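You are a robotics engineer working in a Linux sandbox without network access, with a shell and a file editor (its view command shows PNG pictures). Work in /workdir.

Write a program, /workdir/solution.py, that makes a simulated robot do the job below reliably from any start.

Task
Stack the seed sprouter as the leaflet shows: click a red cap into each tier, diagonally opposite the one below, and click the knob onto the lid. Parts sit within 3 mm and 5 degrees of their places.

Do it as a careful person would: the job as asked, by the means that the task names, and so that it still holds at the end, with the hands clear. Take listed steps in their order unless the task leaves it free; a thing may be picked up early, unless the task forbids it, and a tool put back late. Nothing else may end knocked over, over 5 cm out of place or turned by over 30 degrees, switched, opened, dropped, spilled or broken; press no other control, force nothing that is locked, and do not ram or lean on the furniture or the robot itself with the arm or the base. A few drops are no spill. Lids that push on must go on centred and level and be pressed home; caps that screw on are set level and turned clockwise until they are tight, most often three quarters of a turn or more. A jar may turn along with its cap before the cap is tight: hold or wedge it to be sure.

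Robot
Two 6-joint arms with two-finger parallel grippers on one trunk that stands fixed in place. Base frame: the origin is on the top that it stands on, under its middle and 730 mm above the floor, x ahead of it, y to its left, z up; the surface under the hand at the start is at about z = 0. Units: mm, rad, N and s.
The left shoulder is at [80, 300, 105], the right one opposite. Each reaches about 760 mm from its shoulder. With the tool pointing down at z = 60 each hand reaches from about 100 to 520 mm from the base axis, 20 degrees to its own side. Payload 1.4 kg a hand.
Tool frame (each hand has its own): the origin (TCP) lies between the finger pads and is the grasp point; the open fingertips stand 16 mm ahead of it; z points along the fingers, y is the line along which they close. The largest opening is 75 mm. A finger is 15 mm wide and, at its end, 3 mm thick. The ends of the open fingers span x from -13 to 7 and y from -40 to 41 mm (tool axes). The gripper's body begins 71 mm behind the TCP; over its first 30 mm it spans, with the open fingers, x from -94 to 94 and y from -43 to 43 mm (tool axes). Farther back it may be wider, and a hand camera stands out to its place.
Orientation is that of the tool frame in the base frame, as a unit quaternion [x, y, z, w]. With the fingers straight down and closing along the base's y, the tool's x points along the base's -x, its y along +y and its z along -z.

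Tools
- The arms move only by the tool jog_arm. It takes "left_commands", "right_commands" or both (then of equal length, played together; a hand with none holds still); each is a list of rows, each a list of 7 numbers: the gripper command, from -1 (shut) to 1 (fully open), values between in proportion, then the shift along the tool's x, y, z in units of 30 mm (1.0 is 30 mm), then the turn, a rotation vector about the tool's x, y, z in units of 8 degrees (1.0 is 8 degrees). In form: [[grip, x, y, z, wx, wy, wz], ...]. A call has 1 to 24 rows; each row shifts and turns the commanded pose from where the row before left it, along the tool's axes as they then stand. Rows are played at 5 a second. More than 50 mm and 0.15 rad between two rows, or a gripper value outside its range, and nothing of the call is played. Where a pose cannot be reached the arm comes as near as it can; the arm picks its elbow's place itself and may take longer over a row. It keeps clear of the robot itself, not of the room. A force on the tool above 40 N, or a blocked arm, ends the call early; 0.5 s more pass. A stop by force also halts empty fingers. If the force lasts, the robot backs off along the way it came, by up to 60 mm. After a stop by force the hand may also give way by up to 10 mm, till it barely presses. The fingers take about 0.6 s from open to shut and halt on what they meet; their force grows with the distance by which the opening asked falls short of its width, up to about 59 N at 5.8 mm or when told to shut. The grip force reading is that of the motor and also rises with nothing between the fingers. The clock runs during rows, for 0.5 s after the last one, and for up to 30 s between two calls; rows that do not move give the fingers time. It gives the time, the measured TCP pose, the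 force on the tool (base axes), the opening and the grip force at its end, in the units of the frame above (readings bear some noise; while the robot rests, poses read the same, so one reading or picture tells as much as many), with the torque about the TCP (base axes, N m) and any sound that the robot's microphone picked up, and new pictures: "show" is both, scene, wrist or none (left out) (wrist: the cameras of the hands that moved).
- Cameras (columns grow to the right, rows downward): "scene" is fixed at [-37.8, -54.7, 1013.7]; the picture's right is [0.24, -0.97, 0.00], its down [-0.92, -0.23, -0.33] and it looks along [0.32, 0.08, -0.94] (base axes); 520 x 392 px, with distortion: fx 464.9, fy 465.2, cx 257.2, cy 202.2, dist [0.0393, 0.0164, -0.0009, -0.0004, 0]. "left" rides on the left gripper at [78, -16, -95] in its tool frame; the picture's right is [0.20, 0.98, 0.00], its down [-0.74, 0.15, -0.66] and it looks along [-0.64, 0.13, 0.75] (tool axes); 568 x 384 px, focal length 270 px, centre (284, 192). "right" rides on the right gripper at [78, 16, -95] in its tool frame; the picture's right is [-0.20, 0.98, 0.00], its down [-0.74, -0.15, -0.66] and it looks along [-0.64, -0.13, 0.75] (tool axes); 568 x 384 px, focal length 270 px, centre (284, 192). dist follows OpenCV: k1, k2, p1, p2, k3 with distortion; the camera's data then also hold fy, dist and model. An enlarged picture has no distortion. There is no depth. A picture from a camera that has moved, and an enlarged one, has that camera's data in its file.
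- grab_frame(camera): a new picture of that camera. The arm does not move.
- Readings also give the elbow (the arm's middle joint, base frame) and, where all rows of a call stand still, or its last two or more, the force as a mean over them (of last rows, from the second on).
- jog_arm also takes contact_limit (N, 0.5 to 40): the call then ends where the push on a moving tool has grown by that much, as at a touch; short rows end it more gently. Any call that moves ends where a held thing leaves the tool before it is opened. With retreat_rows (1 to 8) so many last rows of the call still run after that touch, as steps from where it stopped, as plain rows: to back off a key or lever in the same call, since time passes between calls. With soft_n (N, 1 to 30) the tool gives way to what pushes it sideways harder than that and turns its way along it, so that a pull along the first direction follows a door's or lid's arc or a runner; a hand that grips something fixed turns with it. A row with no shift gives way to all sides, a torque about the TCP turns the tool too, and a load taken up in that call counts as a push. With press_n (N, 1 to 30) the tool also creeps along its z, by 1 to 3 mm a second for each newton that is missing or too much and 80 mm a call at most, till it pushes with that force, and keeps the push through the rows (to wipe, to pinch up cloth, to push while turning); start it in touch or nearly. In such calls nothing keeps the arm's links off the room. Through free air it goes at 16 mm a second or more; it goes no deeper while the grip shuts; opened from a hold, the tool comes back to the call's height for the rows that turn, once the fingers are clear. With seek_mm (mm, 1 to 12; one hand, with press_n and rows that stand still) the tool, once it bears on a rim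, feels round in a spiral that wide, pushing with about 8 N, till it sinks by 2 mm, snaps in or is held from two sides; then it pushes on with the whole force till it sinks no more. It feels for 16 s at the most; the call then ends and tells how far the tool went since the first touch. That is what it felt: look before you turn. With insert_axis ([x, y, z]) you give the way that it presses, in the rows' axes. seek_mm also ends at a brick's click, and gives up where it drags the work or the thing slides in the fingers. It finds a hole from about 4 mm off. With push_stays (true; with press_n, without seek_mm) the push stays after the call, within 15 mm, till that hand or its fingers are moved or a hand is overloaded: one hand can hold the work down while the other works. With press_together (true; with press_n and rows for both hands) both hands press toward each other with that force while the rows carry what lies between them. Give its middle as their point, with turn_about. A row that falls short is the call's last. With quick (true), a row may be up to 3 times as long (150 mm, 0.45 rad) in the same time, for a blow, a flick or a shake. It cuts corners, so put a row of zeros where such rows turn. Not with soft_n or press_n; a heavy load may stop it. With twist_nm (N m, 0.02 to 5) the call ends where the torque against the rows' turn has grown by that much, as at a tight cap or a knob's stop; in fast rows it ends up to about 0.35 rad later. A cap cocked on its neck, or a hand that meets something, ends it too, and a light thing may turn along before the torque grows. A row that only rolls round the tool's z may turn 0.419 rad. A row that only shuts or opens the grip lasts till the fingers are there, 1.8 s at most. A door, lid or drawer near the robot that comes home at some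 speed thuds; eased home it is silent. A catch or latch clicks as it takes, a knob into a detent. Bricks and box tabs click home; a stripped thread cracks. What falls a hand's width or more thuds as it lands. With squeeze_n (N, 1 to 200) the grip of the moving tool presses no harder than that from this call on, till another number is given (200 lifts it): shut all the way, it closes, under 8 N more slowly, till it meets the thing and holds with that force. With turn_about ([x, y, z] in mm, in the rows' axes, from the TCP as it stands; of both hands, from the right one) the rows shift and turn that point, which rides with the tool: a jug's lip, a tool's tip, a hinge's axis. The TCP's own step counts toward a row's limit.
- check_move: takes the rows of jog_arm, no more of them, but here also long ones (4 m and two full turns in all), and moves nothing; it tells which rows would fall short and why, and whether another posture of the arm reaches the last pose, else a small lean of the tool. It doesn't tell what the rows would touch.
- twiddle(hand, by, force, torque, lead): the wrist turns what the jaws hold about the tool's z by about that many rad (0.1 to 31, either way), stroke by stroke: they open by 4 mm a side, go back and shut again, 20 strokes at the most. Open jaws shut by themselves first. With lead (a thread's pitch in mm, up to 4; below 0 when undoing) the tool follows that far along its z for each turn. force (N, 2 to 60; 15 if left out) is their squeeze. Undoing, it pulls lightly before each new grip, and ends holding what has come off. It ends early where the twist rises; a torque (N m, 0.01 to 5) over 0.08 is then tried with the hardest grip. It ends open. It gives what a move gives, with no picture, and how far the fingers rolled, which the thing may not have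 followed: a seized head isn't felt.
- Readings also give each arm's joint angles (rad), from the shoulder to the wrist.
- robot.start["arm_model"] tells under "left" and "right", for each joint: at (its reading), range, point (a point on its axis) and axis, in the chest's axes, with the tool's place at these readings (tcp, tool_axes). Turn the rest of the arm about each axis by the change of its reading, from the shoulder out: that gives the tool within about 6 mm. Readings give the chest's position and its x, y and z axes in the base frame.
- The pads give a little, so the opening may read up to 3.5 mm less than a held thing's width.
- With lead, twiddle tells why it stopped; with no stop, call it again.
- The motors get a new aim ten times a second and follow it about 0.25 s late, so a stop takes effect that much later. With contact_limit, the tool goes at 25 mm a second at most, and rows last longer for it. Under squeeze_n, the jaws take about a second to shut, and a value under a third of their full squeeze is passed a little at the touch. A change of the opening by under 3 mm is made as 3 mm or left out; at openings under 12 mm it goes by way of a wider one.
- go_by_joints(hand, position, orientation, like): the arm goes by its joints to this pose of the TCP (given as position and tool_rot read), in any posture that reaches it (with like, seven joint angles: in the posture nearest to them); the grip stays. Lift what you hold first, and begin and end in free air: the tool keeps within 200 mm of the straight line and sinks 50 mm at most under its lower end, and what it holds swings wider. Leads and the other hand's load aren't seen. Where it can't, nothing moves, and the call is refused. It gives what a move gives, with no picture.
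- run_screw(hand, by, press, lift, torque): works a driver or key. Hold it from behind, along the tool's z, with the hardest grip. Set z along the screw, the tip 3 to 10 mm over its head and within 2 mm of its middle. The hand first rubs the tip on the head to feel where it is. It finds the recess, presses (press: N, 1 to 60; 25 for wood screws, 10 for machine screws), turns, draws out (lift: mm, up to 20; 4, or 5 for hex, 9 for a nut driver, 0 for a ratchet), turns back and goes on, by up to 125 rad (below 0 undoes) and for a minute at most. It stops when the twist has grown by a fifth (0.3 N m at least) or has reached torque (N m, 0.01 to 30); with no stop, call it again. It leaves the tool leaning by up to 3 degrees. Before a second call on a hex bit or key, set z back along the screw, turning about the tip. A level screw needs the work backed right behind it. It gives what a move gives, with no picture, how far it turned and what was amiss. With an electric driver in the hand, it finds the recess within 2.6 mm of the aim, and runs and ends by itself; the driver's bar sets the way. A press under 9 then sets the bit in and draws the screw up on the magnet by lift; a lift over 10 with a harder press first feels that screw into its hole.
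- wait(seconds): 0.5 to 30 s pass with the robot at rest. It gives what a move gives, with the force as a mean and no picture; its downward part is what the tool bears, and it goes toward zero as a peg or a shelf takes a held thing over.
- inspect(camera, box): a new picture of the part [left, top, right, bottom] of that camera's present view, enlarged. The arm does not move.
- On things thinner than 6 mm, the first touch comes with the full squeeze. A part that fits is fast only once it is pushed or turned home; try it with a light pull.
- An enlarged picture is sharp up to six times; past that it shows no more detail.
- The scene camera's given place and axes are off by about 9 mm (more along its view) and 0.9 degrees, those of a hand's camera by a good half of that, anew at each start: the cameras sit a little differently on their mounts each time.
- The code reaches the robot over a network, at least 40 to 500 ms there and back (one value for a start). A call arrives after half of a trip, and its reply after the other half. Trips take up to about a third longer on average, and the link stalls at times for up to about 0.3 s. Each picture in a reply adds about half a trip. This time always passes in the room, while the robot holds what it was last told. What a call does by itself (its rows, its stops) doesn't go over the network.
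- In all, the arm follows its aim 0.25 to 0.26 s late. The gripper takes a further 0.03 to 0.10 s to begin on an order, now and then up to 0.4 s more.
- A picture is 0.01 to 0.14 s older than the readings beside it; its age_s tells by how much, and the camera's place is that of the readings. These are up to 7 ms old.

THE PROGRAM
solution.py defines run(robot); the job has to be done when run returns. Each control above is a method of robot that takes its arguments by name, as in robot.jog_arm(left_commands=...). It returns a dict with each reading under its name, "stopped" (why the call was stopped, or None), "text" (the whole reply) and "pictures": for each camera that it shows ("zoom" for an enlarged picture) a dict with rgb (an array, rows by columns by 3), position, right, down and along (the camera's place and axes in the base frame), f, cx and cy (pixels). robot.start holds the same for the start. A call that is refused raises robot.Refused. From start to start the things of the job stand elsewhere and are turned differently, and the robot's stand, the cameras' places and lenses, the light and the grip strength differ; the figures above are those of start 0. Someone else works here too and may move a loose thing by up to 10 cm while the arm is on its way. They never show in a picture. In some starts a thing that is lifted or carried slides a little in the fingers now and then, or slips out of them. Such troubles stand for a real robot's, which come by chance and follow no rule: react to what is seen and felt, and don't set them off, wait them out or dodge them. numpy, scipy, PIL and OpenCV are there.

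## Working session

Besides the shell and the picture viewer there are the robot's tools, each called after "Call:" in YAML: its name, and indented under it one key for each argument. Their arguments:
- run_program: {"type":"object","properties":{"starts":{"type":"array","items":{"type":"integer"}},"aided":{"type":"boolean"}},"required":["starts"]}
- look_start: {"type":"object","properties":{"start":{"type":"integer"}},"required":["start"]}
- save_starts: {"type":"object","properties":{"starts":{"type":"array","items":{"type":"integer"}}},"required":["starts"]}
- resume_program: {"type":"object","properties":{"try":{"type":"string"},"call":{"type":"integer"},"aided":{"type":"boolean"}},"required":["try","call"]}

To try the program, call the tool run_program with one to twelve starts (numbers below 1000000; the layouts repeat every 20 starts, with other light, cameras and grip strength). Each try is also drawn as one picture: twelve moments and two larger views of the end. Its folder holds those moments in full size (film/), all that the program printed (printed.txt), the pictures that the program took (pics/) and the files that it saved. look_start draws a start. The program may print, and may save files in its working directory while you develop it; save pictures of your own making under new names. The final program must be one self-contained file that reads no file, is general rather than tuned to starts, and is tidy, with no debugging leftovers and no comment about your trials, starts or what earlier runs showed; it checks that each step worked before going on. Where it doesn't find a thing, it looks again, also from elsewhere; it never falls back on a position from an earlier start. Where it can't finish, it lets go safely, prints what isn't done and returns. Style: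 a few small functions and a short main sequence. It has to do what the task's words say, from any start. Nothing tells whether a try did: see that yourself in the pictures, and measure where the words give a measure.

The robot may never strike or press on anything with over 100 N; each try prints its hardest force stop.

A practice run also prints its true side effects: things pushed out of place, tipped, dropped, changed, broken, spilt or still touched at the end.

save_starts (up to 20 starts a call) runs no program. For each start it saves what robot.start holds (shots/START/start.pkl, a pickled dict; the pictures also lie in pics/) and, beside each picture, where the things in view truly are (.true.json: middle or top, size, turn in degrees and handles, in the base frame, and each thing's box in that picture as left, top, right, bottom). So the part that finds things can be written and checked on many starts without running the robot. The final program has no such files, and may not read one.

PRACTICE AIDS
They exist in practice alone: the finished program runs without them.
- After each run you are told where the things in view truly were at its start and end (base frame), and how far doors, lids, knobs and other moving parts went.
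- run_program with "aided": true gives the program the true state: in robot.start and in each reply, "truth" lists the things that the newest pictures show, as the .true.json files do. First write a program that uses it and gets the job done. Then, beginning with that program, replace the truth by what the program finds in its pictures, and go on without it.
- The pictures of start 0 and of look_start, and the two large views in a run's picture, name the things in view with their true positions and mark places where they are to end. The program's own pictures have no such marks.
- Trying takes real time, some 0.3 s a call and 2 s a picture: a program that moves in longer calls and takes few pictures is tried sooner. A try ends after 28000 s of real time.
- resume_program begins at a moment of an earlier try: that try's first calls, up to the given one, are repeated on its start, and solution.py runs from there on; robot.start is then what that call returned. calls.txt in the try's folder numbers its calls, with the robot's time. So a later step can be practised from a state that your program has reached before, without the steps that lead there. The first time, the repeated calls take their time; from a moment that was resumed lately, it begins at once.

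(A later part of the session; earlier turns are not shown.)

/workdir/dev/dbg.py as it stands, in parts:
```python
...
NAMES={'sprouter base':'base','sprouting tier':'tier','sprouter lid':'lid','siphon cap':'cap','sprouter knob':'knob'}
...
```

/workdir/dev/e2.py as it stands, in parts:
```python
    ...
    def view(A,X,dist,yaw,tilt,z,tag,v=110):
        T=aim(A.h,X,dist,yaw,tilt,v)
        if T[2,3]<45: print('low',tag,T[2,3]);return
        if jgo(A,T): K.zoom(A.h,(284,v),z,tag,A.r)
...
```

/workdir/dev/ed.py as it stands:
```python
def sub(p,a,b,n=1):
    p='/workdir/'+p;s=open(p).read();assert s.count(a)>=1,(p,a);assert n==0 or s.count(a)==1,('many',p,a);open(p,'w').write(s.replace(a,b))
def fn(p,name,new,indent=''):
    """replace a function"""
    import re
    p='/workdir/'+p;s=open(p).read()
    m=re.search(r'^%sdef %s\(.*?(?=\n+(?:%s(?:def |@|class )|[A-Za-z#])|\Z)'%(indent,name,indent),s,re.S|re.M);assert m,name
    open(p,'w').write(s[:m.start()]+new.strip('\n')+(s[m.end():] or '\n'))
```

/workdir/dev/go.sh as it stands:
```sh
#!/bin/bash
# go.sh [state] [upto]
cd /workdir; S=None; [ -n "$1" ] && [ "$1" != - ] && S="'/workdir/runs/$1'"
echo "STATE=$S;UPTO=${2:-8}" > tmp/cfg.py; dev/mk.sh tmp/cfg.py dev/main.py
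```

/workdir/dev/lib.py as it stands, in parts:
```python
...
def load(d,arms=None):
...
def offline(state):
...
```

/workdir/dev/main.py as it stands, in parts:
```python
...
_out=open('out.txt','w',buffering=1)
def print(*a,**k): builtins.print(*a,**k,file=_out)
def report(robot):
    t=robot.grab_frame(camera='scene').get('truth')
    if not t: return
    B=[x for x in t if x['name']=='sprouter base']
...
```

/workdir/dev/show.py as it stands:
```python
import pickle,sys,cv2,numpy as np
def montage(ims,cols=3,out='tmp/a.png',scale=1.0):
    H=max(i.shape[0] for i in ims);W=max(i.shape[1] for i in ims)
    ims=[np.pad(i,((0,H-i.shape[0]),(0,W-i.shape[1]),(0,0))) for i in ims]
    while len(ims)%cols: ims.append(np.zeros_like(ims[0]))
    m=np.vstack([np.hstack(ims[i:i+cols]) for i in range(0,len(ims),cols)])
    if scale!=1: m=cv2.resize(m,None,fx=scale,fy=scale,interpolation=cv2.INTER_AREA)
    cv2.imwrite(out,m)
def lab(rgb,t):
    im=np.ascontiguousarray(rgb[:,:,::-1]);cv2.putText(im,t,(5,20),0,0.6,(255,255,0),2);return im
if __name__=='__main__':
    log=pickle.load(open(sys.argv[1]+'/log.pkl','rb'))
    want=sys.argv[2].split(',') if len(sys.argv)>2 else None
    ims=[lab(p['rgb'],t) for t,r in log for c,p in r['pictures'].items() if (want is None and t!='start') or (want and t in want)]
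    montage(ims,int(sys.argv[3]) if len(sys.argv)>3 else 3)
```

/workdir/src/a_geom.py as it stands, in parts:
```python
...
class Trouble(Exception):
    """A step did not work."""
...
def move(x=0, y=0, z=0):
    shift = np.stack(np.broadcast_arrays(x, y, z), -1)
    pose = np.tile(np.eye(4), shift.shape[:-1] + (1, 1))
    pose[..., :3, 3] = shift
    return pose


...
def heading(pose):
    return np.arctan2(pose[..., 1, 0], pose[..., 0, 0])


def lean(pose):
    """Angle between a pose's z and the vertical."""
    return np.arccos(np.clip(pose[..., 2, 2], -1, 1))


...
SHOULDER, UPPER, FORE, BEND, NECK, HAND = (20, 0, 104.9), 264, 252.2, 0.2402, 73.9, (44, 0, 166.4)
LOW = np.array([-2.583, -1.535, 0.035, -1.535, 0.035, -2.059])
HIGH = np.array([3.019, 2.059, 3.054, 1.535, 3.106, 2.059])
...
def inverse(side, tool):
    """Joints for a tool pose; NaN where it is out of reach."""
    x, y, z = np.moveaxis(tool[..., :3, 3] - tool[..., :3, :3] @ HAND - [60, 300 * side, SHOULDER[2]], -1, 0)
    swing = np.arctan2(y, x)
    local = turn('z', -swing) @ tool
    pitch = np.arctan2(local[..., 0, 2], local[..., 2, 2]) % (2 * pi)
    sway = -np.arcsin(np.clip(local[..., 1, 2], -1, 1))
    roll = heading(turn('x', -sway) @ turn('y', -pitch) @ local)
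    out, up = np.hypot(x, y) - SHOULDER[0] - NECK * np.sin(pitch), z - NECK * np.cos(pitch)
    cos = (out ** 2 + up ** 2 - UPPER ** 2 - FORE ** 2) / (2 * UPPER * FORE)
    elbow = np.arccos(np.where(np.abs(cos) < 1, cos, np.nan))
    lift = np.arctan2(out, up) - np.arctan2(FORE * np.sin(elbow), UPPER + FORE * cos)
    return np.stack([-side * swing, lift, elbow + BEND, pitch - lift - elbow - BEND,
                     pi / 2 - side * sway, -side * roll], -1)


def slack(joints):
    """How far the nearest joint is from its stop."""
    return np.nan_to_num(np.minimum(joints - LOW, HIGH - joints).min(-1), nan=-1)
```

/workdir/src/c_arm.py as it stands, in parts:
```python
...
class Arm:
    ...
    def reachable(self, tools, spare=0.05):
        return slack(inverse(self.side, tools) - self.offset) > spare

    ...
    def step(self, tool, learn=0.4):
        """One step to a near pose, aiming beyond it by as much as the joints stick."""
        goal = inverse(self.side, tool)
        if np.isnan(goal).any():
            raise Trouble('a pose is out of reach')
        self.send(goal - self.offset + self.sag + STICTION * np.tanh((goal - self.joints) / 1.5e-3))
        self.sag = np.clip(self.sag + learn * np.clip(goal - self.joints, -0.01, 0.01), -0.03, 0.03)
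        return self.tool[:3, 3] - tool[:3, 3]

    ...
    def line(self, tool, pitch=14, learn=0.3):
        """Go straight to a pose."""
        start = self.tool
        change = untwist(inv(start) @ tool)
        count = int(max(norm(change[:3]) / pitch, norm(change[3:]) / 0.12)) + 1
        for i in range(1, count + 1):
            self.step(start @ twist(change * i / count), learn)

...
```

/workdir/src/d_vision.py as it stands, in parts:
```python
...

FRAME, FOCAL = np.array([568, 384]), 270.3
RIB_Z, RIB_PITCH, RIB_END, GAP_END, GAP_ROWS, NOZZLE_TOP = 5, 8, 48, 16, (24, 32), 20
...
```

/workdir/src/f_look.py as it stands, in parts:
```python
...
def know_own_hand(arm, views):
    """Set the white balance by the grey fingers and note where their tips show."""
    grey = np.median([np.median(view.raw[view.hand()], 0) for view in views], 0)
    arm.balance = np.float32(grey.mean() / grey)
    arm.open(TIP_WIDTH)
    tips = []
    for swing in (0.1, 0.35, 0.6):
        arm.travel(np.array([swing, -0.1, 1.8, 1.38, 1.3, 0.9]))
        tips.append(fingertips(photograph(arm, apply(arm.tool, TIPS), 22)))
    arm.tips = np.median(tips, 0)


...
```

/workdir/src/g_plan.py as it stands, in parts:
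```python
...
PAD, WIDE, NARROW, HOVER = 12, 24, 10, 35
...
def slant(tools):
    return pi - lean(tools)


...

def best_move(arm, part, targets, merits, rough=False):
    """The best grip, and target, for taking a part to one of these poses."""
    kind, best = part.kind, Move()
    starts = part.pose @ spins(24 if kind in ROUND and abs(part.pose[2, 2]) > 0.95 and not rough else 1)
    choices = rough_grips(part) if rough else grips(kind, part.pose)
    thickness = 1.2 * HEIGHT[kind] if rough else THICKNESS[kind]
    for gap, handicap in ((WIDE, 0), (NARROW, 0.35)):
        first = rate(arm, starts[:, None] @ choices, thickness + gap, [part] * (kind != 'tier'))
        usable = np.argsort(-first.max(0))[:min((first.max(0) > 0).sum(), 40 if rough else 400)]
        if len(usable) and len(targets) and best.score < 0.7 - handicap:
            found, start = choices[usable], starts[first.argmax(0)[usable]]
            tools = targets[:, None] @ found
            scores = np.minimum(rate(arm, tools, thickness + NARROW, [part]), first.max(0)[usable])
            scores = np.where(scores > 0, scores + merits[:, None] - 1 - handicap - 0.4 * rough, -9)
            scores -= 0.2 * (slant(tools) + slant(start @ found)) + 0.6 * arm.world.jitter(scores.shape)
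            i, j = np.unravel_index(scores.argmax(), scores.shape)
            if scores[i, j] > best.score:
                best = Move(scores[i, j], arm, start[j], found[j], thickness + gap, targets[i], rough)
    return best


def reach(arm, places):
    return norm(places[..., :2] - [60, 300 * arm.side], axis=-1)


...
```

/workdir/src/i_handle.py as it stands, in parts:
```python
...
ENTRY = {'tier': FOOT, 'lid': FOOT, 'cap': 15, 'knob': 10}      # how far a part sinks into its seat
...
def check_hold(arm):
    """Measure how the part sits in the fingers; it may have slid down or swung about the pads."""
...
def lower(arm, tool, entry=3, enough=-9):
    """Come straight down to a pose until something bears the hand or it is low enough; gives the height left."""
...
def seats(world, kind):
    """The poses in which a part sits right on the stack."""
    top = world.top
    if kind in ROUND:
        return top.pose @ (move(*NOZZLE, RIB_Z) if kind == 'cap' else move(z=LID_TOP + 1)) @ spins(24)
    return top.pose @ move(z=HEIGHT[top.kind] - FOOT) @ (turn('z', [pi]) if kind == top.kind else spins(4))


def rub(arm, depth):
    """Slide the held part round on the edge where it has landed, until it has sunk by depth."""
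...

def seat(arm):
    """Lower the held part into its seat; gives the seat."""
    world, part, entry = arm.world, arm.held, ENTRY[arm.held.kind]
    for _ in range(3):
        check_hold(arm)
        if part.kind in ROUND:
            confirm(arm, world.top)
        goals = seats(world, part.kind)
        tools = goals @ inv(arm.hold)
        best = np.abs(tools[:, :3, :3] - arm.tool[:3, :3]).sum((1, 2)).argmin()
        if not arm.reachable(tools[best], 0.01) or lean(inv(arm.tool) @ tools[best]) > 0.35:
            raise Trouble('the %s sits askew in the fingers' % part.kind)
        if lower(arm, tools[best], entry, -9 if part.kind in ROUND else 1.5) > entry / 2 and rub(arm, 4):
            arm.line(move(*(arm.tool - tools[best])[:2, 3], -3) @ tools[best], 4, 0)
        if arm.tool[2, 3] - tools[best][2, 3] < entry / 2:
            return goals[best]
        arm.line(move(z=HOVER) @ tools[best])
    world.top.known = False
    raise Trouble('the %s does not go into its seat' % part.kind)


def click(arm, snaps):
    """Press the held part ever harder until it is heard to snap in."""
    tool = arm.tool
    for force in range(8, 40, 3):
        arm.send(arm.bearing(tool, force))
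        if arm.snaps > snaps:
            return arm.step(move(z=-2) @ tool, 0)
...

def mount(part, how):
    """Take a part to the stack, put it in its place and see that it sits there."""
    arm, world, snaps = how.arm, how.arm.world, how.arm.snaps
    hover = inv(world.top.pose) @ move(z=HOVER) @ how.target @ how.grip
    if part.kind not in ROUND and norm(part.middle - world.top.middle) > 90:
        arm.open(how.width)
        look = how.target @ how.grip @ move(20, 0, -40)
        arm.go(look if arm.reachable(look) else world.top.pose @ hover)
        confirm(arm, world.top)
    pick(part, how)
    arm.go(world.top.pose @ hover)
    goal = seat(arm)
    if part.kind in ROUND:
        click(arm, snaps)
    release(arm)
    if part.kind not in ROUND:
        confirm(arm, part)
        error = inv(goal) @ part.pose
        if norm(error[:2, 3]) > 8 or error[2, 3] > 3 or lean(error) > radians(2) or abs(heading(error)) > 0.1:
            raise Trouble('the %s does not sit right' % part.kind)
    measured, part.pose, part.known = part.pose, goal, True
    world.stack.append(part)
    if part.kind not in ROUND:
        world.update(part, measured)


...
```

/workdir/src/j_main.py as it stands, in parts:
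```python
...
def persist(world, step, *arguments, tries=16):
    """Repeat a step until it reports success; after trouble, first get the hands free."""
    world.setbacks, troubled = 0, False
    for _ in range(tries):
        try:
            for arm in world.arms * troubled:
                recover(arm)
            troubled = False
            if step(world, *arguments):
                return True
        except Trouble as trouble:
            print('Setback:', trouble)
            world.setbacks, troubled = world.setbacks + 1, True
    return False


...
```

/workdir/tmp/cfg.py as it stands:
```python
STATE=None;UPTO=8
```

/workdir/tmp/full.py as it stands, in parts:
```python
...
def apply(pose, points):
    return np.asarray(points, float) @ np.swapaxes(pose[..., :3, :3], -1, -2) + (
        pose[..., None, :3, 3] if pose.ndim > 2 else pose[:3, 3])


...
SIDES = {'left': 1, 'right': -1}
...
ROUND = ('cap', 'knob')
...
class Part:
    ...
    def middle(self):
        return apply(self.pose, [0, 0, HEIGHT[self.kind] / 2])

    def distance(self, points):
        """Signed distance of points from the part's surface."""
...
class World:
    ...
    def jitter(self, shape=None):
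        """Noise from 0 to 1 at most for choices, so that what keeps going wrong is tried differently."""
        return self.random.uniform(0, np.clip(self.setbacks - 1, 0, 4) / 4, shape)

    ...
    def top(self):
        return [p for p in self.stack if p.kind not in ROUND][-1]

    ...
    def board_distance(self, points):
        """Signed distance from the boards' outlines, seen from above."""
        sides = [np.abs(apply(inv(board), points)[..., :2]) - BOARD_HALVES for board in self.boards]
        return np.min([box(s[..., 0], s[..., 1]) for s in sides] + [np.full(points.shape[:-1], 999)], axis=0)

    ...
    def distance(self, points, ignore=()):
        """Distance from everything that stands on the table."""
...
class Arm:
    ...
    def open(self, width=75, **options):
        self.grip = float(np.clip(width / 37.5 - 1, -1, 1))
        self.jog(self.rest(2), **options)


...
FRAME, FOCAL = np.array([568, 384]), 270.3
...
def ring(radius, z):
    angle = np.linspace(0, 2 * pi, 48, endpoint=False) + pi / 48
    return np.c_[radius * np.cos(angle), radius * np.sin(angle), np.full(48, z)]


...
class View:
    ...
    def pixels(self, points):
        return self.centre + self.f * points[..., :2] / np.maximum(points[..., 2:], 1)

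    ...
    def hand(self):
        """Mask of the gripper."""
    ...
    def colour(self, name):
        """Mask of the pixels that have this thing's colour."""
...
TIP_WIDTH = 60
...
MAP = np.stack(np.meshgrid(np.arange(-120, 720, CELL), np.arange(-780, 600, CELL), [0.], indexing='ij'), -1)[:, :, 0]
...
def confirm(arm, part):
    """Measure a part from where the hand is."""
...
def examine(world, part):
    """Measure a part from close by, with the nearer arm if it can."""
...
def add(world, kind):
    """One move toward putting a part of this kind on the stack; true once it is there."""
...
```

View /workdir/tmp/a.png

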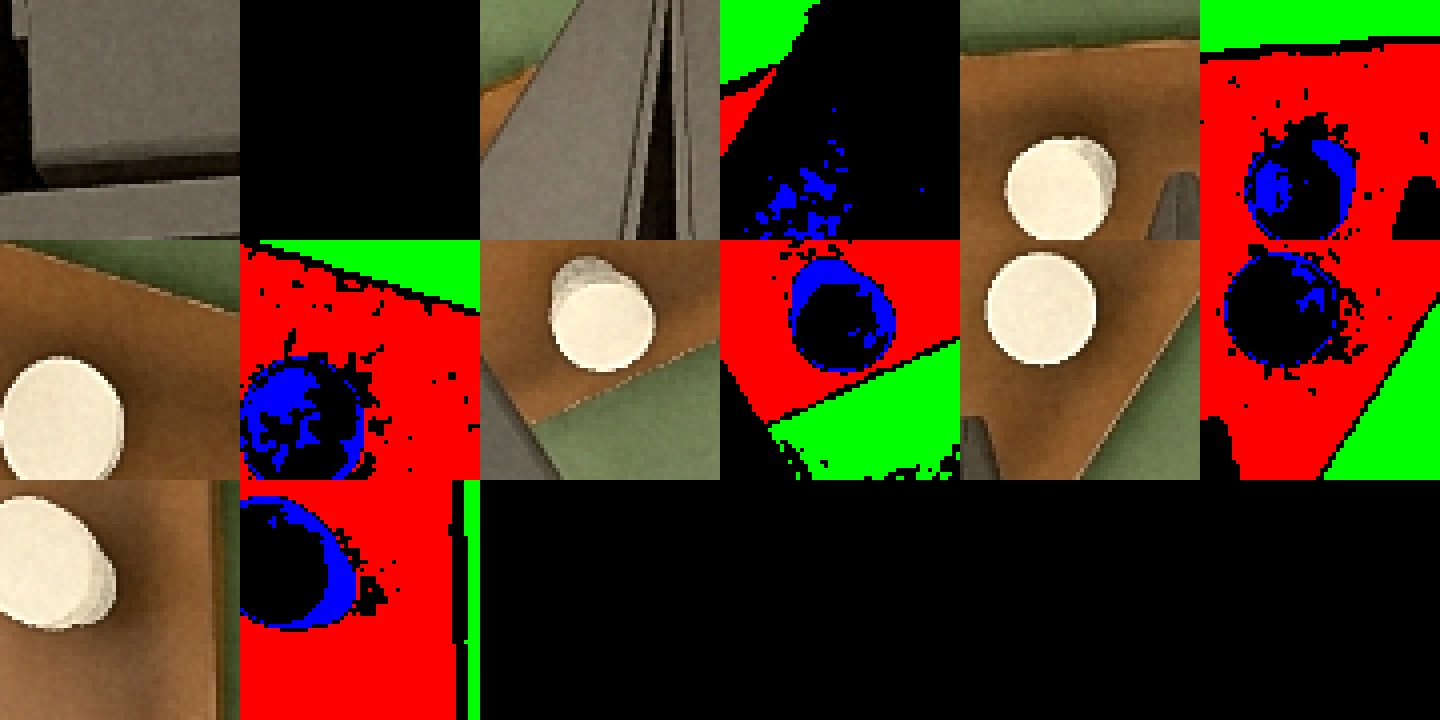

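```bash
cd /workdir && cat > tmp/q.py <<'E'
exec(open('/workdir/dev/lib.py').read())
np.set_printoptions(precision=2)
seen=set()
for d in sorted(glob.glob('runs/02[3-8]*'))[::-1]:
    st=d.split('start')[1]
    if st in seen or not os.path.exists(d+'/s0.pkl') or not os.path.exists(d+'/sv.pkl'): continue
    seen.add(st)
    L,arms,V=load(d);w,A=offline(d+'/s0.pkl')
    for a in A:
        C={k:[] for k in('table','board','lid','paper','cap','knob')}
        for v in V[:26]:
            if v.tag!='overview' or v.arm.name!=a.name: continue
            v.arm.offset,v.arm.mount,v.arm.balance=a.offset,a.mount,a.balance
            rgb=v.rgb;h=v.hand()
            P=MAP[::5,::5].reshape(-1,3);P=P[(P[:,0]>120)&(P[:,0]<450)&(np.abs(P[:,1])<500)];P=P[w.distance(P+[0,0,10])>50];bd=w.board_distance(P)
            f,r,l=w.leaflet;pp=np.array([[f+0.36*z,y,z] for y in np.linspace(r+30,l-30,20) for z in(10,40,70,100)])
            sets=dict(table=P[bd>15],board=P[bd<-15]+[0,0,10],paper=pp)
            for p in w.parts:
                if p.kind=='lid': sets['lid']=apply(p.pose,ring(20,12))
                if p.kind=='knob' and p.known: sets['knob']=p.middle[None]
            for k,pts in sets.items():
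                if not len(pts): continue
                s=apply(inv(v.camera),pts);px=v.pixels(s).astype(int);ok=(s[:,2]>50)&(px>=0).all(1)&(px<FRAME).all(1);px=px[ok];px=px[~h[px[:,1],px[:,0]]]
                C[k]+=list(rgb[px[:,1],px[:,0]])
        out=''
        for k in('table','board','lid','paper','knob'):
            if len(C[k])<2: out+=f' {k} -';continue
            m=np.median(C[k],0);H,S,Vv=cv2.cvtColor(np.float32([[m]]),cv2.COLOR_RGB2HSV)[0,0];out+=f' {k} {H:3.0f} {S:.2f} {Vv:3.0f}'
        print(st,a.name[0],a.balance,out)
E
python3 tmp/q.py
```

```text
79 l [0.97 0.97 1.06]  table 107 0.19 140 board  26 0.45 139 lid  41 0.70 218 paper  40 0.06 209 knob -
79 r [1.   0.98 1.02]  table 113 0.17 153 board  26 0.44 140 lid  43 0.79 238 paper  51 0.01 230 knob 222 0.03 240
77 l [0.98 0.99 1.04]  table 102 0.20 157 board  28 0.50 152 lid  44 0.73 249 paper  45 0.07 244 knob -
77 r [1.02 0.98 1.  ]  table  93 0.20 151 board  24 0.49 159 lid  40 0.73 250 paper  24 0.11 240 knob  25 0.06 210
76 l [0.97 1.   1.03]  table 108 0.20 144 board  27 0.49 132 lid  43 0.78 217 paper  44 0.06 214 knob -
76 r [0.92 1.01 1.08]  table 114 0.18 147 board  27 0.47 139 lid  45 0.80 227 paper  90 0.02 219 knob 190 0.07 242
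75 l [0.98 0.98 1.04]  table 106 0.18 150 board  23 0.43 148 lid  33 0.09 250 paper  24 0.06 237 knob -
75 r [0.94 0.99 1.09]  table 117 0.16 148 board  24 0.44 145 lid  41 0.68 224 paper  52 0.02 218 knob 234 0.02 241
74 l [0.95 1.01 1.04]  table 114 0.19 169 board  25 0.39 172 lid  41 0.47 235 paper  82 0.03 232 knob 124 0.04 224
74 r [0.99 0.99 1.02]  table 111 0.17 163 board  23 0.43 159 lid  41 0.65 230 paper  71 0.02 223 knob 203 0.03 234
73 l [0.94 1.   1.06]  table 130 0.18 172 board  27 0.39 146 lid  44 0.60 240 paper 168 0.04 236 knob -
73 r [0.97 0.96 1.07]  table 137 0.14 170 board  17 0.38 164 lid  38 0.56 243 paper 251 0.05 249 knob 243 0.10 271
72 l [0.91 0.98 1.14]  table 123 0.17 127 board  22 0.36 125 lid  43 0.71 196 paper  36 0.03 194 knob -
72 r [0.84 0.96 1.3 ]  table 161 0.21 140 board  24 0.38 119 lid  48 0.75 208 paper 221 0.15 234 knob -
71 l [0.99 1.   1.01]  table  99 0.18 165 board  25 0.49 157 lid - paper  46 0.05 250 knob -
71 r [0.99 0.99 1.02]  table 108 0.16 154 board  21 0.36 190 lid  42 0.69 231 paper  24 0.05 218 knob 208 0.05 253
62 l [0.94 0.98 1.09]  table 112 0.19 152 board  25 0.41 151 lid  40 0.49 239 paper  87 0.02 221 knob -
62 r [0.93 0.97 1.11]  table 118 0.15 162 board  24 0.43 164 lid  44 0.70 238 paper 242 0.02 235 knob 214 0.09 262
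70 l [0.98 1.   1.02]  table - board - lid - paper - knob -
70 r [0.98 1.   1.03]  table - board - lid - paper - knob -
69 l [0.95 1.   1.06]  table - board - lid - paper - knob -
69 r [0.97 1.   1.04]  table - board - lid - paper - knob -
68 l [0.97 0.99 1.04]  table - board - lid - paper - knob -
68 r [0.97 0.98 1.05]  table - board - lid - paper - knob -
67 l [0.89 1.03 1.11]  table - board - lid - paper - knob -
67 r [0.94 1.01 1.06]  table - board - lid - paper - knob -
66 l [0.98 1.01 1.01]  table - board - lid - paper - knob -
66 r [0.94 0.96 1.11]  table - board - lid - paper - knob -
65 l [1.02 1.03 0.95]  table - board - lid - paper - knob -
65 r [1.03 1.02 0.96]  table - board - lid - paper - knob -
64 l [0.96 0.99 1.05]  table - board - lid - paper - knob -
64 r [1.02 0.97 1.01]  table - board - lid - paper - knob -
63 l [0.96 0.99 1.06]  table - board - lid - paper - knob -
63 r [0.95 0.99 1.07]  table - board - lid - paper - knob -
61 l [0.98 1.01 1.01]  table - board - lid - paper - knob -
61 r [0.95 1.01 1.04]  table - board - lid - paper - knob -
```

```bash
cd /workdir && cat > tmp/q.py <<'E'
exec(open('/workdir/dev/lib.py').read())
np.set_printoptions(precision=2)
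seen=set();R=[]
for d in sorted(glob.glob('runs/02[0-8]*'))[::-1]:
    st=d.split('start')[1]
    if st in seen or not os.path.exists(d+'/log.pkl') or not os.path.exists(d+'/sv.pkl'): continue
    seen.add(st)
    L,arms,V=load(d)
    for n in SIDES:
        views=[v for v in V[:26] if v.tag=='overview' and v.arm.name==n]
        if not views: continue
        grey=np.median([np.median(v.raw[v.hand()],0) for v in views],0);b0=grey.mean()/grey;b=np.float32(b0**0.5)
        for it in range(2):
            for v in views: v.arm.balance=b
            green=np.median(np.concatenate([v.raw[v.colour('table')][::9] for v in views]),0)
            b=np.float32([0.85,1,0.83])/green;b=np.float32(b/b.mean())
        for v in views: v.arm.balance=b
        W=np.concatenate([v.rgb[v.colour('paper')&(v.raw.max(-1)<250)&(v.raw.max(-1)>180)][::9] for v in views]);m=np.median(W,0)
        print(st,n[0],b0,b,'green',green,'white',m/m.mean());R.append(np.log([b0/b0[1],b/b[1]]))
R=np.array(R)
for c in (0,2):
    p=np.polyfit(R[:,0,c],R[:,1,c],1);print(p,np.std(np.polyval(p,R[:,0,c])-R[:,1,c]),np.abs(np.polyval(p,R[:,0,c])-R[:,1,c]).max())
E
python3 tmp/q.py
```

```text
79 l [0.97 0.97 1.06] [0.96 0.97 1.07] green [125. 147. 110.] white [1.01 1.   0.99]
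79 r [1.   0.98 1.02] [1.01 0.97 1.02] green [118. 145. 115.] white [1.02 1.   0.99]
77 l [0.98 0.99 1.04] [0.96 0.98 1.06] green [138. 160. 122.] white [1. 1. 1.]
77 r [1.02 0.98 1.  ] [0.99 0.98 1.03] green [122. 145. 115.] white [1.02 1.   0.98]
76 l [0.97 1.   1.03] [0.96 0.99 1.05] green [131. 149. 117.] white [1.   1.01 1.  ]
76 r [0.92 1.01 1.08] [0.93 0.99 1.08] green [128. 141. 107.] white [1.01 1.   0.99]
75 l [0.98 0.98 1.04] [0.97 0.98 1.05] green [134. 155. 121.] white [1.01 1.   0.99]
75 r [0.94 0.99 1.09] [0.94 0.98 1.08] green [130. 146. 111.] white [1.02 1.   0.98]
74 l [0.95 1.01 1.04] [0.96 1.   1.04] green [148. 167. 133.] white [0.99 1.01 0.99]
74 r [0.99 0.99 1.02] [0.99 0.99 1.02] green [136. 161. 129.] white [1.   1.   0.99]
73 l [0.94 1.   1.06] [0.98 0.99 1.03] green [147. 170. 136.] white [1.01 1.01 0.98]
73 r [0.97 0.96 1.07] [1.   0.99 1.02] green [143. 170. 137.] white [1.01 1.01 0.98]
72 l [0.91 0.98 1.14] [0.92 0.98 1.1 ] green [122. 136. 100.] white [0.99 1.   1.01]
72 r [0.84 0.96 1.3 ] [0.9  0.95 1.16] green [123. 137.  93.] white [1.01 0.99 0.99]
71 l [0.99 1.   1.01] [0.97 1.   1.03] green [147. 167. 135.] white [1.   1.   0.99]
71 r [0.99 0.99 1.02] [1.   0.98 1.02] green [125. 149. 119.] white [1.02 1.   0.98]
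62 l [0.94 0.98 1.09] [0.94 0.98 1.09] green [139. 157. 117.] white [1. 1. 1.]
62 r [0.93 0.97 1.11] [0.93 0.96 1.1 ] green [138. 157. 114.] white [1.01 1.   0.98]
[ 0.56 -0.  ] 0.014377869917047849 0.03147304824310253
[0.6  0.03] 0.02111078328284464 0.061754978251857114
```

```bash
cd /workdir && cp -r src tmp/src_bak3 && cat > tmp/e.py <<'E'
exec(open('/workdir/dev/ed.py').read())
sub('src/a_geom.py','LOW = np.array([-2.583, -1.535, 0.035,','LOW = np.array([-2.583, -1.535, 0.45,')
sub('src/a_geom.py','"""Joints for a tool pose; NaN where it is out of reach."""','"""Joints for a tool pose; where it is out of reach, some are past their stops."""')
sub('src/a_geom.py','''    cos = (out ** 2 + up ** 2 - UPPER ** 2 - FORE ** 2) / (2 * UPPER * FORE)
    elbow = np.arccos(np.where(np.abs(cos) < 1, cos, np.nan))
    lift = np.arctan2(out, up) - np.arctan2(FORE * np.sin(elbow), UPPER + FORE * cos)''','''    elbow = np.arccos(np.clip((out ** 2 + up ** 2 - UPPER ** 2 - FORE ** 2) / (2 * UPPER * FORE), -1, 1))
    lift = np.arctan2(out, up) - np.arctan2(FORE * np.sin(elbow), UPPER + FORE * np.cos(elbow))''')
sub('src/a_geom.py','return np.nan_to_num(np.minimum(joints - LOW, HIGH - joints).min(-1), nan=-1)','return np.minimum(joints - LOW, HIGH - joints).min(-1)')
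sub('src/c_arm.py','if np.isnan(goal).any():','if not self.reachable(tool, -0.12):')
sub('src/f_look.py','''    """Set the white balance by the grey fingers and note where their tips show."""
    grey = np.median([np.median(view.raw[view.hand()], 0) for view in views], 0)
    arm.balance = np.float32(grey.mean() / grey)
    arm.open(TIP_WIDTH)''','''    """Set the camera's white balance by the table's green, and note where the fingertips show."""
    for _ in range(3):
        gain = TABLE_GREEN / np.median(np.concatenate([view.raw[view.colour('table')] for view in views]), 0)
        arm.balance = np.float32(gain / gain.mean())
    arm.open(TIP_WIDTH)''')
sub('src/d_vision.py','FRAME, FOCAL = np.array([568, 384]), 270.3','FRAME, FOCAL, TABLE_GREEN = np.array([568, 384]), 270.3, np.array([0.84, 1, 0.84])')
# line of sight
sub('src/g_plan.py','''def best_move(arm''','''def in_sight(arm, part, tools):
    """Whether the camera sees a part from above these tool poses."""
    eyes = (move(z=HOVER) @ tools @ arm.mount)[:, None, :3, 3]
    return arm.world.distance(part.middle + (eyes - part.middle) * np.linspace(0.1, 0.9, 17)[:, None], [part]).min(1) > 5


def best_move(arm''')
sub('src/g_plan.py','''            scores -= 0.2 * (slant(tools) + slant(start @ found)) + 0.6 * arm.world.jitter(scores.shape)
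''','''            scores -= 0.2 * (slant(tools) + slant(start @ found)) + 0.6 * arm.world.jitter(scores.shape)
            scores -= 0.6 * ~in_sight(arm, part, start @ found) * (kind in ROUND)
''')
fn('src/i_handle.py','seat','''
def seat(arm):
    """Lower the held part into its seat; gives the seat."""
    world, part, entry = arm.world, arm.held, ENTRY[arm.held.kind]

    def left_to_sink():
        return (arm.tool @ arm.hold - goal)[2, 3]

    for _ in range(3 if part.kind in ROUND else 1):
        check_hold(arm)
        if part.kind in ROUND:
            confirm(arm, world.top)
        goals = seats(world, part.kind)
        goal = goals[np.abs(goals - arm.tool @ arm.hold)[:, :3, :3].sum((1, 2)).argmin()]
        tool = goal @ inv(arm.hold)
        if not arm.reachable(tool, 0.01) or lean(inv(arm.tool) @ tool) > 0.35:
            raise Trouble('the %s sits askew in the fingers' % part.kind)
        if lower(arm, tool, entry, -9 if part.kind in ROUND else 1.5) > entry / 2:
            check_hold(arm)
        if left_to_sink() > entry / 2 and rub(arm, 4):
            arm.line(move(z=-3 - left_to_sink()) @ arm.tool, 4, 0)
        if left_to_sink() < entry / 2:
            return goal
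        arm.line(move(z=HOVER) @ tool)
    world.top.known = False
    raise Trouble('the %s does not go into its seat' % part.kind)
''')
sub('src/i_handle.py','''def mount(part, how):''','''def sits(part, goal):
    error = inv(goal) @ part.pose
    return norm(error[:2, 3]) < 10 and error[2, 3] < 3 and lean(error) < radians(2) and abs(heading(error)) < 0.1


def mount(part, how):''')
sub('src/i_handle.py','''        error = inv(goal) @ part.pose
        if norm(error[:2, 3]) > 8 or error[2, 3] > 3 or lean(error) > radians(2) or abs(heading(error)) > 0.1:
''','''        if not (sits(part, goal) or examine(world, part) and sits(part, goal)):
''')
sub('src/j_main.py','except Trouble as trouble:','except Exception as trouble:     # a refused call or a failed fit is handled like any other trouble')
sub('dev/main.py','def print(*a,**k): builtins.print(*a,**k,file=_out)','''def print(*a,**k):
    builtins.print(*a,**k,file=_out)
    if a and a[0]=='Setback:' if a and isinstance(a[0],str) else 0:
        if not isinstance(a[1],Trouble): builtins.print('CRASH',traceback.format_exc(),file=_out)''')
E
python3 tmp/e.py; cat >> dev/dbg.py <<'E'
def stack_truth(arm,label,tool):
    t=arm.robot.robot.grab_frame(camera=arm.name).get('truth') or [];arm.robot.calls+=1
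    m=arm.world.top.middle;r=m[:2]-[60,300*arm.side]
    print('   DRIFT',label,arm.name,'r %.2f %.2f'%tuple(r/norm(r)),'tool %.1f %.1f %.1f'%tuple((arm.tool@HOLD[0]-tool@HOLD[0])[:3,3]),[(x['foot_top_z'][0],*x['centre'][:2]) for x in t if NAMES.get(x['name']) in('base','tier','lid') and norm(x['centre'][:2]-m[:2])<20])
HOLD=[None];PRE=[None]
if DRIFT:
    _click=click
    def click(arm,snaps):
        HOLD[0],PRE[0]=arm.hold,arm.tool;stack_truth(arm,'pre',PRE[0])
        st=arm.step
        def step(*a,**k):
            stack_truth(arm,'snap',PRE[0]);del arm.step;return st(*a,**k)
        arm.step=step
        try: _click(arm,snaps)
        finally: arm.__dict__.pop('step',None)
        stack_truth(arm,'back',PRE[0])
    _release=release
    def release(arm):
        _release(arm)
        if PRE[0] is not None: stack_truth(arm,'free',PRE[0]);PRE[0]=None
E
sed -i 's/UPTO=${2:-8}"/UPTO=${2:-8};DRIFT=${3:-0}"/' dev/go.sh; cat dev/mk.sh
```

```text
#!/bin/bash
cd /workdir; cat src/*.py dev/dbg.py "$@" > solution.py; python3 -m py_compile solution.py
```

```bash
cd /workdir && sed -i 's#cat src/\*.py dev/dbg.py "$@"#cat src/*.py "$1" dev/dbg.py "${@:2}"#' dev/mk.sh && cat > tmp/q.py <<'E'
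exec(open('/workdir/dev/lib.py').read())
np.set_printoptions(precision=2)
L,arms,V=load('runs/028_start72')
views=[v for v in V[:26] if v.tag=='overview' and v.arm.name=='right'];raws=[v.raw for v in views]
for cast in ([1,1,1],[1.08,1,.9],[1.15,1,.85],[.8,1,1.35],[.75,1,1.5],[1,.92,1.1]):
    b=np.ones(3,np.float32)
    for v,r in zip(views,raws): v.raw=np.clip(r*np.array(cast),0,255).astype(np.uint8)
    for it in range(3):
        for v in views: v.arm.balance=b
        g=TABLE_GREEN/np.median(np.concatenate([v.raw[v.colour('table')] for v in views]),0);b=np.float32(g/g.mean());print(b*cast/(b*cast).mean(),end=' ')
    print()
E
python3 tmp/q.py; dev/go.sh - 8 1
```

```text
[0.89 0.95 1.17] [0.88 0.95 1.17] [0.88 0.95 1.17] 
[1.09 1.   0.91] [1.08 1.01 0.91] [0.9  0.93 1.18] 
[1.08 1.01 0.91] [0.91 0.93 1.16] [0.89 0.94 1.17] 
[0.87 0.93 1.2 ] [0.89 0.94 1.17] [0.89 0.94 1.17] 
[0.76 0.86 1.38] [0.79 0.85 1.36] [0.79 0.86 1.35] 
[0.89 0.94 1.17] [0.88 0.94 1.17] [0.88 0.94 1.17] 
```

```bash
cd /workdir && cat > tmp/e.py <<'E'
exec(open('/workdir/dev/ed.py').read())
sub('src/f_look.py','''    """Set the camera's white balance by the table's green, and note where the fingertips show."""
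    for _ in range(3):
''','''    """Set the white balance, roughly by the grey fingers and then by the table, and note where their tips show."""
    grey = np.median([np.median(view.raw[view.hand()], 0) for view in views], 0)
    arm.balance = np.float32(grey.mean() / grey) ** 0.7
    for _ in range(2):
''')
E
python3 tmp/e.py; dev/go.sh - 8 1
```

```text
(no output)
```

Call:
run_program:
  starts: [78,72,46,48]
  aided: true

```text
start 78: the program ran to its end; ended at 1257 s after 784 calls; force stops 0; side effects: none; picture: runs/029_start78/film.png
truly, at the start (base frame, mm): sprouter base middle [298.0, -275.0, 25.0], turned -36.0 degrees; sprouting tier middle [208.0, 81.0, 32.0], turned -94.0 degrees; sprouting tier middle [354.0, 13.0, 32.0], turned 165.0 degrees; sprouting tier middle [221.0, -525.0, 32.0], turned -86.0 degrees; sprouter lid middle [380.0, -621.0, 22.0], turned 83.0 degrees; siphon cap middle [159.0, 234.0, 19.0], turned 82.0 degrees; siphon cap middle [410.0, 112.0, 19.0], turned 99.0 degrees; siphon cap middle [109.0, -528.0, 9.0], turned -30.0 degrees; sprouter knob middle [354.0, -508.0, 24.0], turned 6.0 degrees; leaflet middle [560.0, -200.0, 133.0], turned -90.0 degrees; sprouter tray board middle [288.0, 123.0, 5.0], turned -94.0 degrees; sprouter lid board middle [301.0, -568.0, 5.0], turned -86.0 degrees
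truly, at the end (base frame, mm): sprouter base middle [295.0, -276.0, 25.0], turned -35.0 degrees; sprouting tier middle [294.0, -276.0, 139.0], turned 55.0 degrees; sprouting tier middle [295.0, -275.0, 65.0], turned 56.0 degrees; sprouting tier middle [294.0, -276.0, 102.0], turned -125.0 degrees; sprouter lid middle [294.0, -276.0, 166.0], turned 55.0 degrees; siphon cap middle [302.0, -315.0, 95.0], turned 101.0 degrees; sprouter knob middle [294.0, -276.0, 179.0], turned 3.0 degrees; sprouter lid board middle [301.0, -568.0, 5.0], turned -86.0 degrees
DONE

start 72: the program ran to its end; ended at 1383 s after 750 calls; force stops 0; side effects: none; picture: runs/029_start72/film.png
truly, at the start (base frame, mm): sprouter base middle [245.0, -27.0, 25.0], turned -36.0 degrees; sprouting tier middle [249.0, 255.0, 32.0], turned 13.0 degrees; sprouting tier middle [421.0, 354.0, 32.0], turned -13.0 degrees; sprouting tier middle [256.0, -363.0, 32.0], turned 2.0 degrees; sprouter lid middle [418.0, -227.0, 22.0], turned -2.0 degrees; siphon cap middle [245.0, 443.0, 9.0], turned 172.0 degrees; siphon cap middle [428.0, 239.0, 19.0], turned 30.0 degrees; siphon cap middle [149.0, -331.0, 9.0], turned -58.0 degrees; sprouter knob middle [392.0, -374.0, 24.0], turned -155.0 degrees; sprouter tray board middle [345.0, 300.0, 5.0], turned -90.0 degrees; sprouter lid board middle [331.0, -294.0, 5.0], turned -88.0 degrees; leaflet middle [610.0, 0.0, 133.0], turned -90.0 degrees
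truly, at the end (base frame, mm): sprouter base middle [244.0, -28.0, 25.0], turned -36.0 degrees; sprouting tier middle [243.0, -31.0, 139.0], turned 54.0 degrees; sprouting tier middle [244.0, -30.0, 102.0], turned -126.0 degrees; sprouting tier middle [244.0, -29.0, 65.0], turned 54.0 degrees; sprouter lid middle [243.0, -30.0, 166.0], turned 54.0 degrees; siphon cap middle [237.0, 9.0, 132.0], turned -44.0 degrees; siphon cap middle [238.0, 10.0, 58.0], turned -139.0 degrees; siphon cap middle [250.0, -69.0, 95.0], turned -66.0 degrees; sprouter knob middle [243.0, -30.0, 179.0], turned 12.0 degrees; sprouter tray board middle [345.0, 300.0, 5.0], turned -90.0 degrees; sprouter lid board middle [331.0, -294.0, 5.0], turned -88.0 degrees
DONE

start 46: the program ran to its end; ended at 1307 s after 767 calls; force stops 0; side effects: none; picture: runs/029_start46/film.png
truly, at the start (base frame, mm): sprouter base middle [346.0, -162.0, 25.0], turned 108.0 degrees; sprouting tier middle [268.0, 152.0, 32.0], turned -90.0 degrees; sprouting tier middle [444.0, 210.0, 32.0], turned 88.0 degrees; sprouting tier middle [261.0, -402.0, 32.0], turned -93.0 degrees; sprouter lid middle [407.0, -325.0, 22.0], turned 94.0 degrees; siphon cap middle [174.0, 234.0, 9.0], turned -48.0 degrees; siphon cap middle [353.0, 235.0, 19.0], turned -177.0 degrees; siphon cap middle [280.0, -514.0, 19.0], turned 161.0 degrees; sprouter knob middle [410.0, -514.0, 24.0], turned 167.0 degrees; sprouter tray board middle [345.0, 200.0, 5.0], turned -90.0 degrees; sprouter lid board middle [345.0, -400.0, 5.0], turned -90.0 degrees; leaflet middle [610.0, -100.0, 133.0], turned -90.0 degrees
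truly, at the end (base frame, mm): sprouter base middle [342.0, -164.0, 25.0], turned 109.0 degrees; sprouting tier middle [342.0, -162.0, 102.0], turned -161.0 degrees; sprouting tier middle [342.0, -162.0, 139.0], turned 19.0 degrees; sprouting tier middle [342.0, -163.0, 65.0], turned 19.0 degrees; sprouter lid middle [343.0, -162.0, 166.0], turned 109.0 degrees; siphon cap middle [359.0, -126.0, 132.0], turned -178.0 degrees; sprouter knob middle [343.0, -162.0, 179.0], turned -63.0 degrees; sprouter lid board middle [345.0, -400.0, 5.0], turned -90.0 degrees; sprouter tray board middle [345.0, 200.0, 5.0], turned -90.0 degrees
DONE

start 48: the program ran to its end; ended at 1137 s after 777 calls; force stops 0; side effects: none; picture: runs/029_start48/film.png
truly, at the start (base frame, mm): sprouter base middle [301.0, -32.0, 25.0], turned -40.0 degrees; sprouting tier middle [249.0, 261.0, 32.0], turned -76.0 degrees; sprouting tier middle [451.0, 362.0, 32.0], turned 161.0 degrees; sprouting tier middle [268.0, -252.0, 32.0], turned -90.0 degrees; sprouter lid middle [428.0, -268.0, 22.0], turned 83.0 degrees; siphon cap middle [222.0, 371.0, 19.0], turned -178.0 degrees; siphon cap middle [305.0, 411.0, 19.0], turned 173.0 degrees; siphon cap middle [179.0, -376.0, 9.0], turned 150.0 degrees; sprouter knob middle [345.0, -405.0, 24.0], turned 31.0 degrees; sprouter lid board middle [345.0, -300.0, 5.0], turned -90.0 degrees; sprouter tray board middle [325.0, 309.0, 5.0], turned -78.0 degrees; leaflet middle [610.0, 0.0, 133.0], turned -90.0 degrees
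truly, at the end (base frame, mm): sprouter base middle [300.0, -31.0, 25.0], turned -40.0 degrees; sprouting tier middle [300.0, -32.0, 102.0], turned -130.0 degrees; sprouting tier middle [300.0, -32.0, 139.0], turned 50.0 degrees; sprouting tier middle [300.0, -31.0, 65.0], turned 50.0 degrees; sprouter lid middle [424.0, -266.0, 22.0], turned 82.0 degrees; siphon cap middle [303.0, -71.0, 95.0], turned -55.0 degrees; siphon cap middle [296.0, 9.0, 58.0], turned 22.0 degrees; siphon cap middle [176.0, -378.0, 9.0], turned -117.0 degrees; sprouter knob middle [339.0, -402.0, 24.0], turned 30.0 degrees; sprouter lid board middle [341.0, -297.0, 5.0], turned -91.0 degrees; sprouter tray board middle [325.0, 309.0, 5.0], turned -78.0 degrees
GAVE UP 6 cap
```

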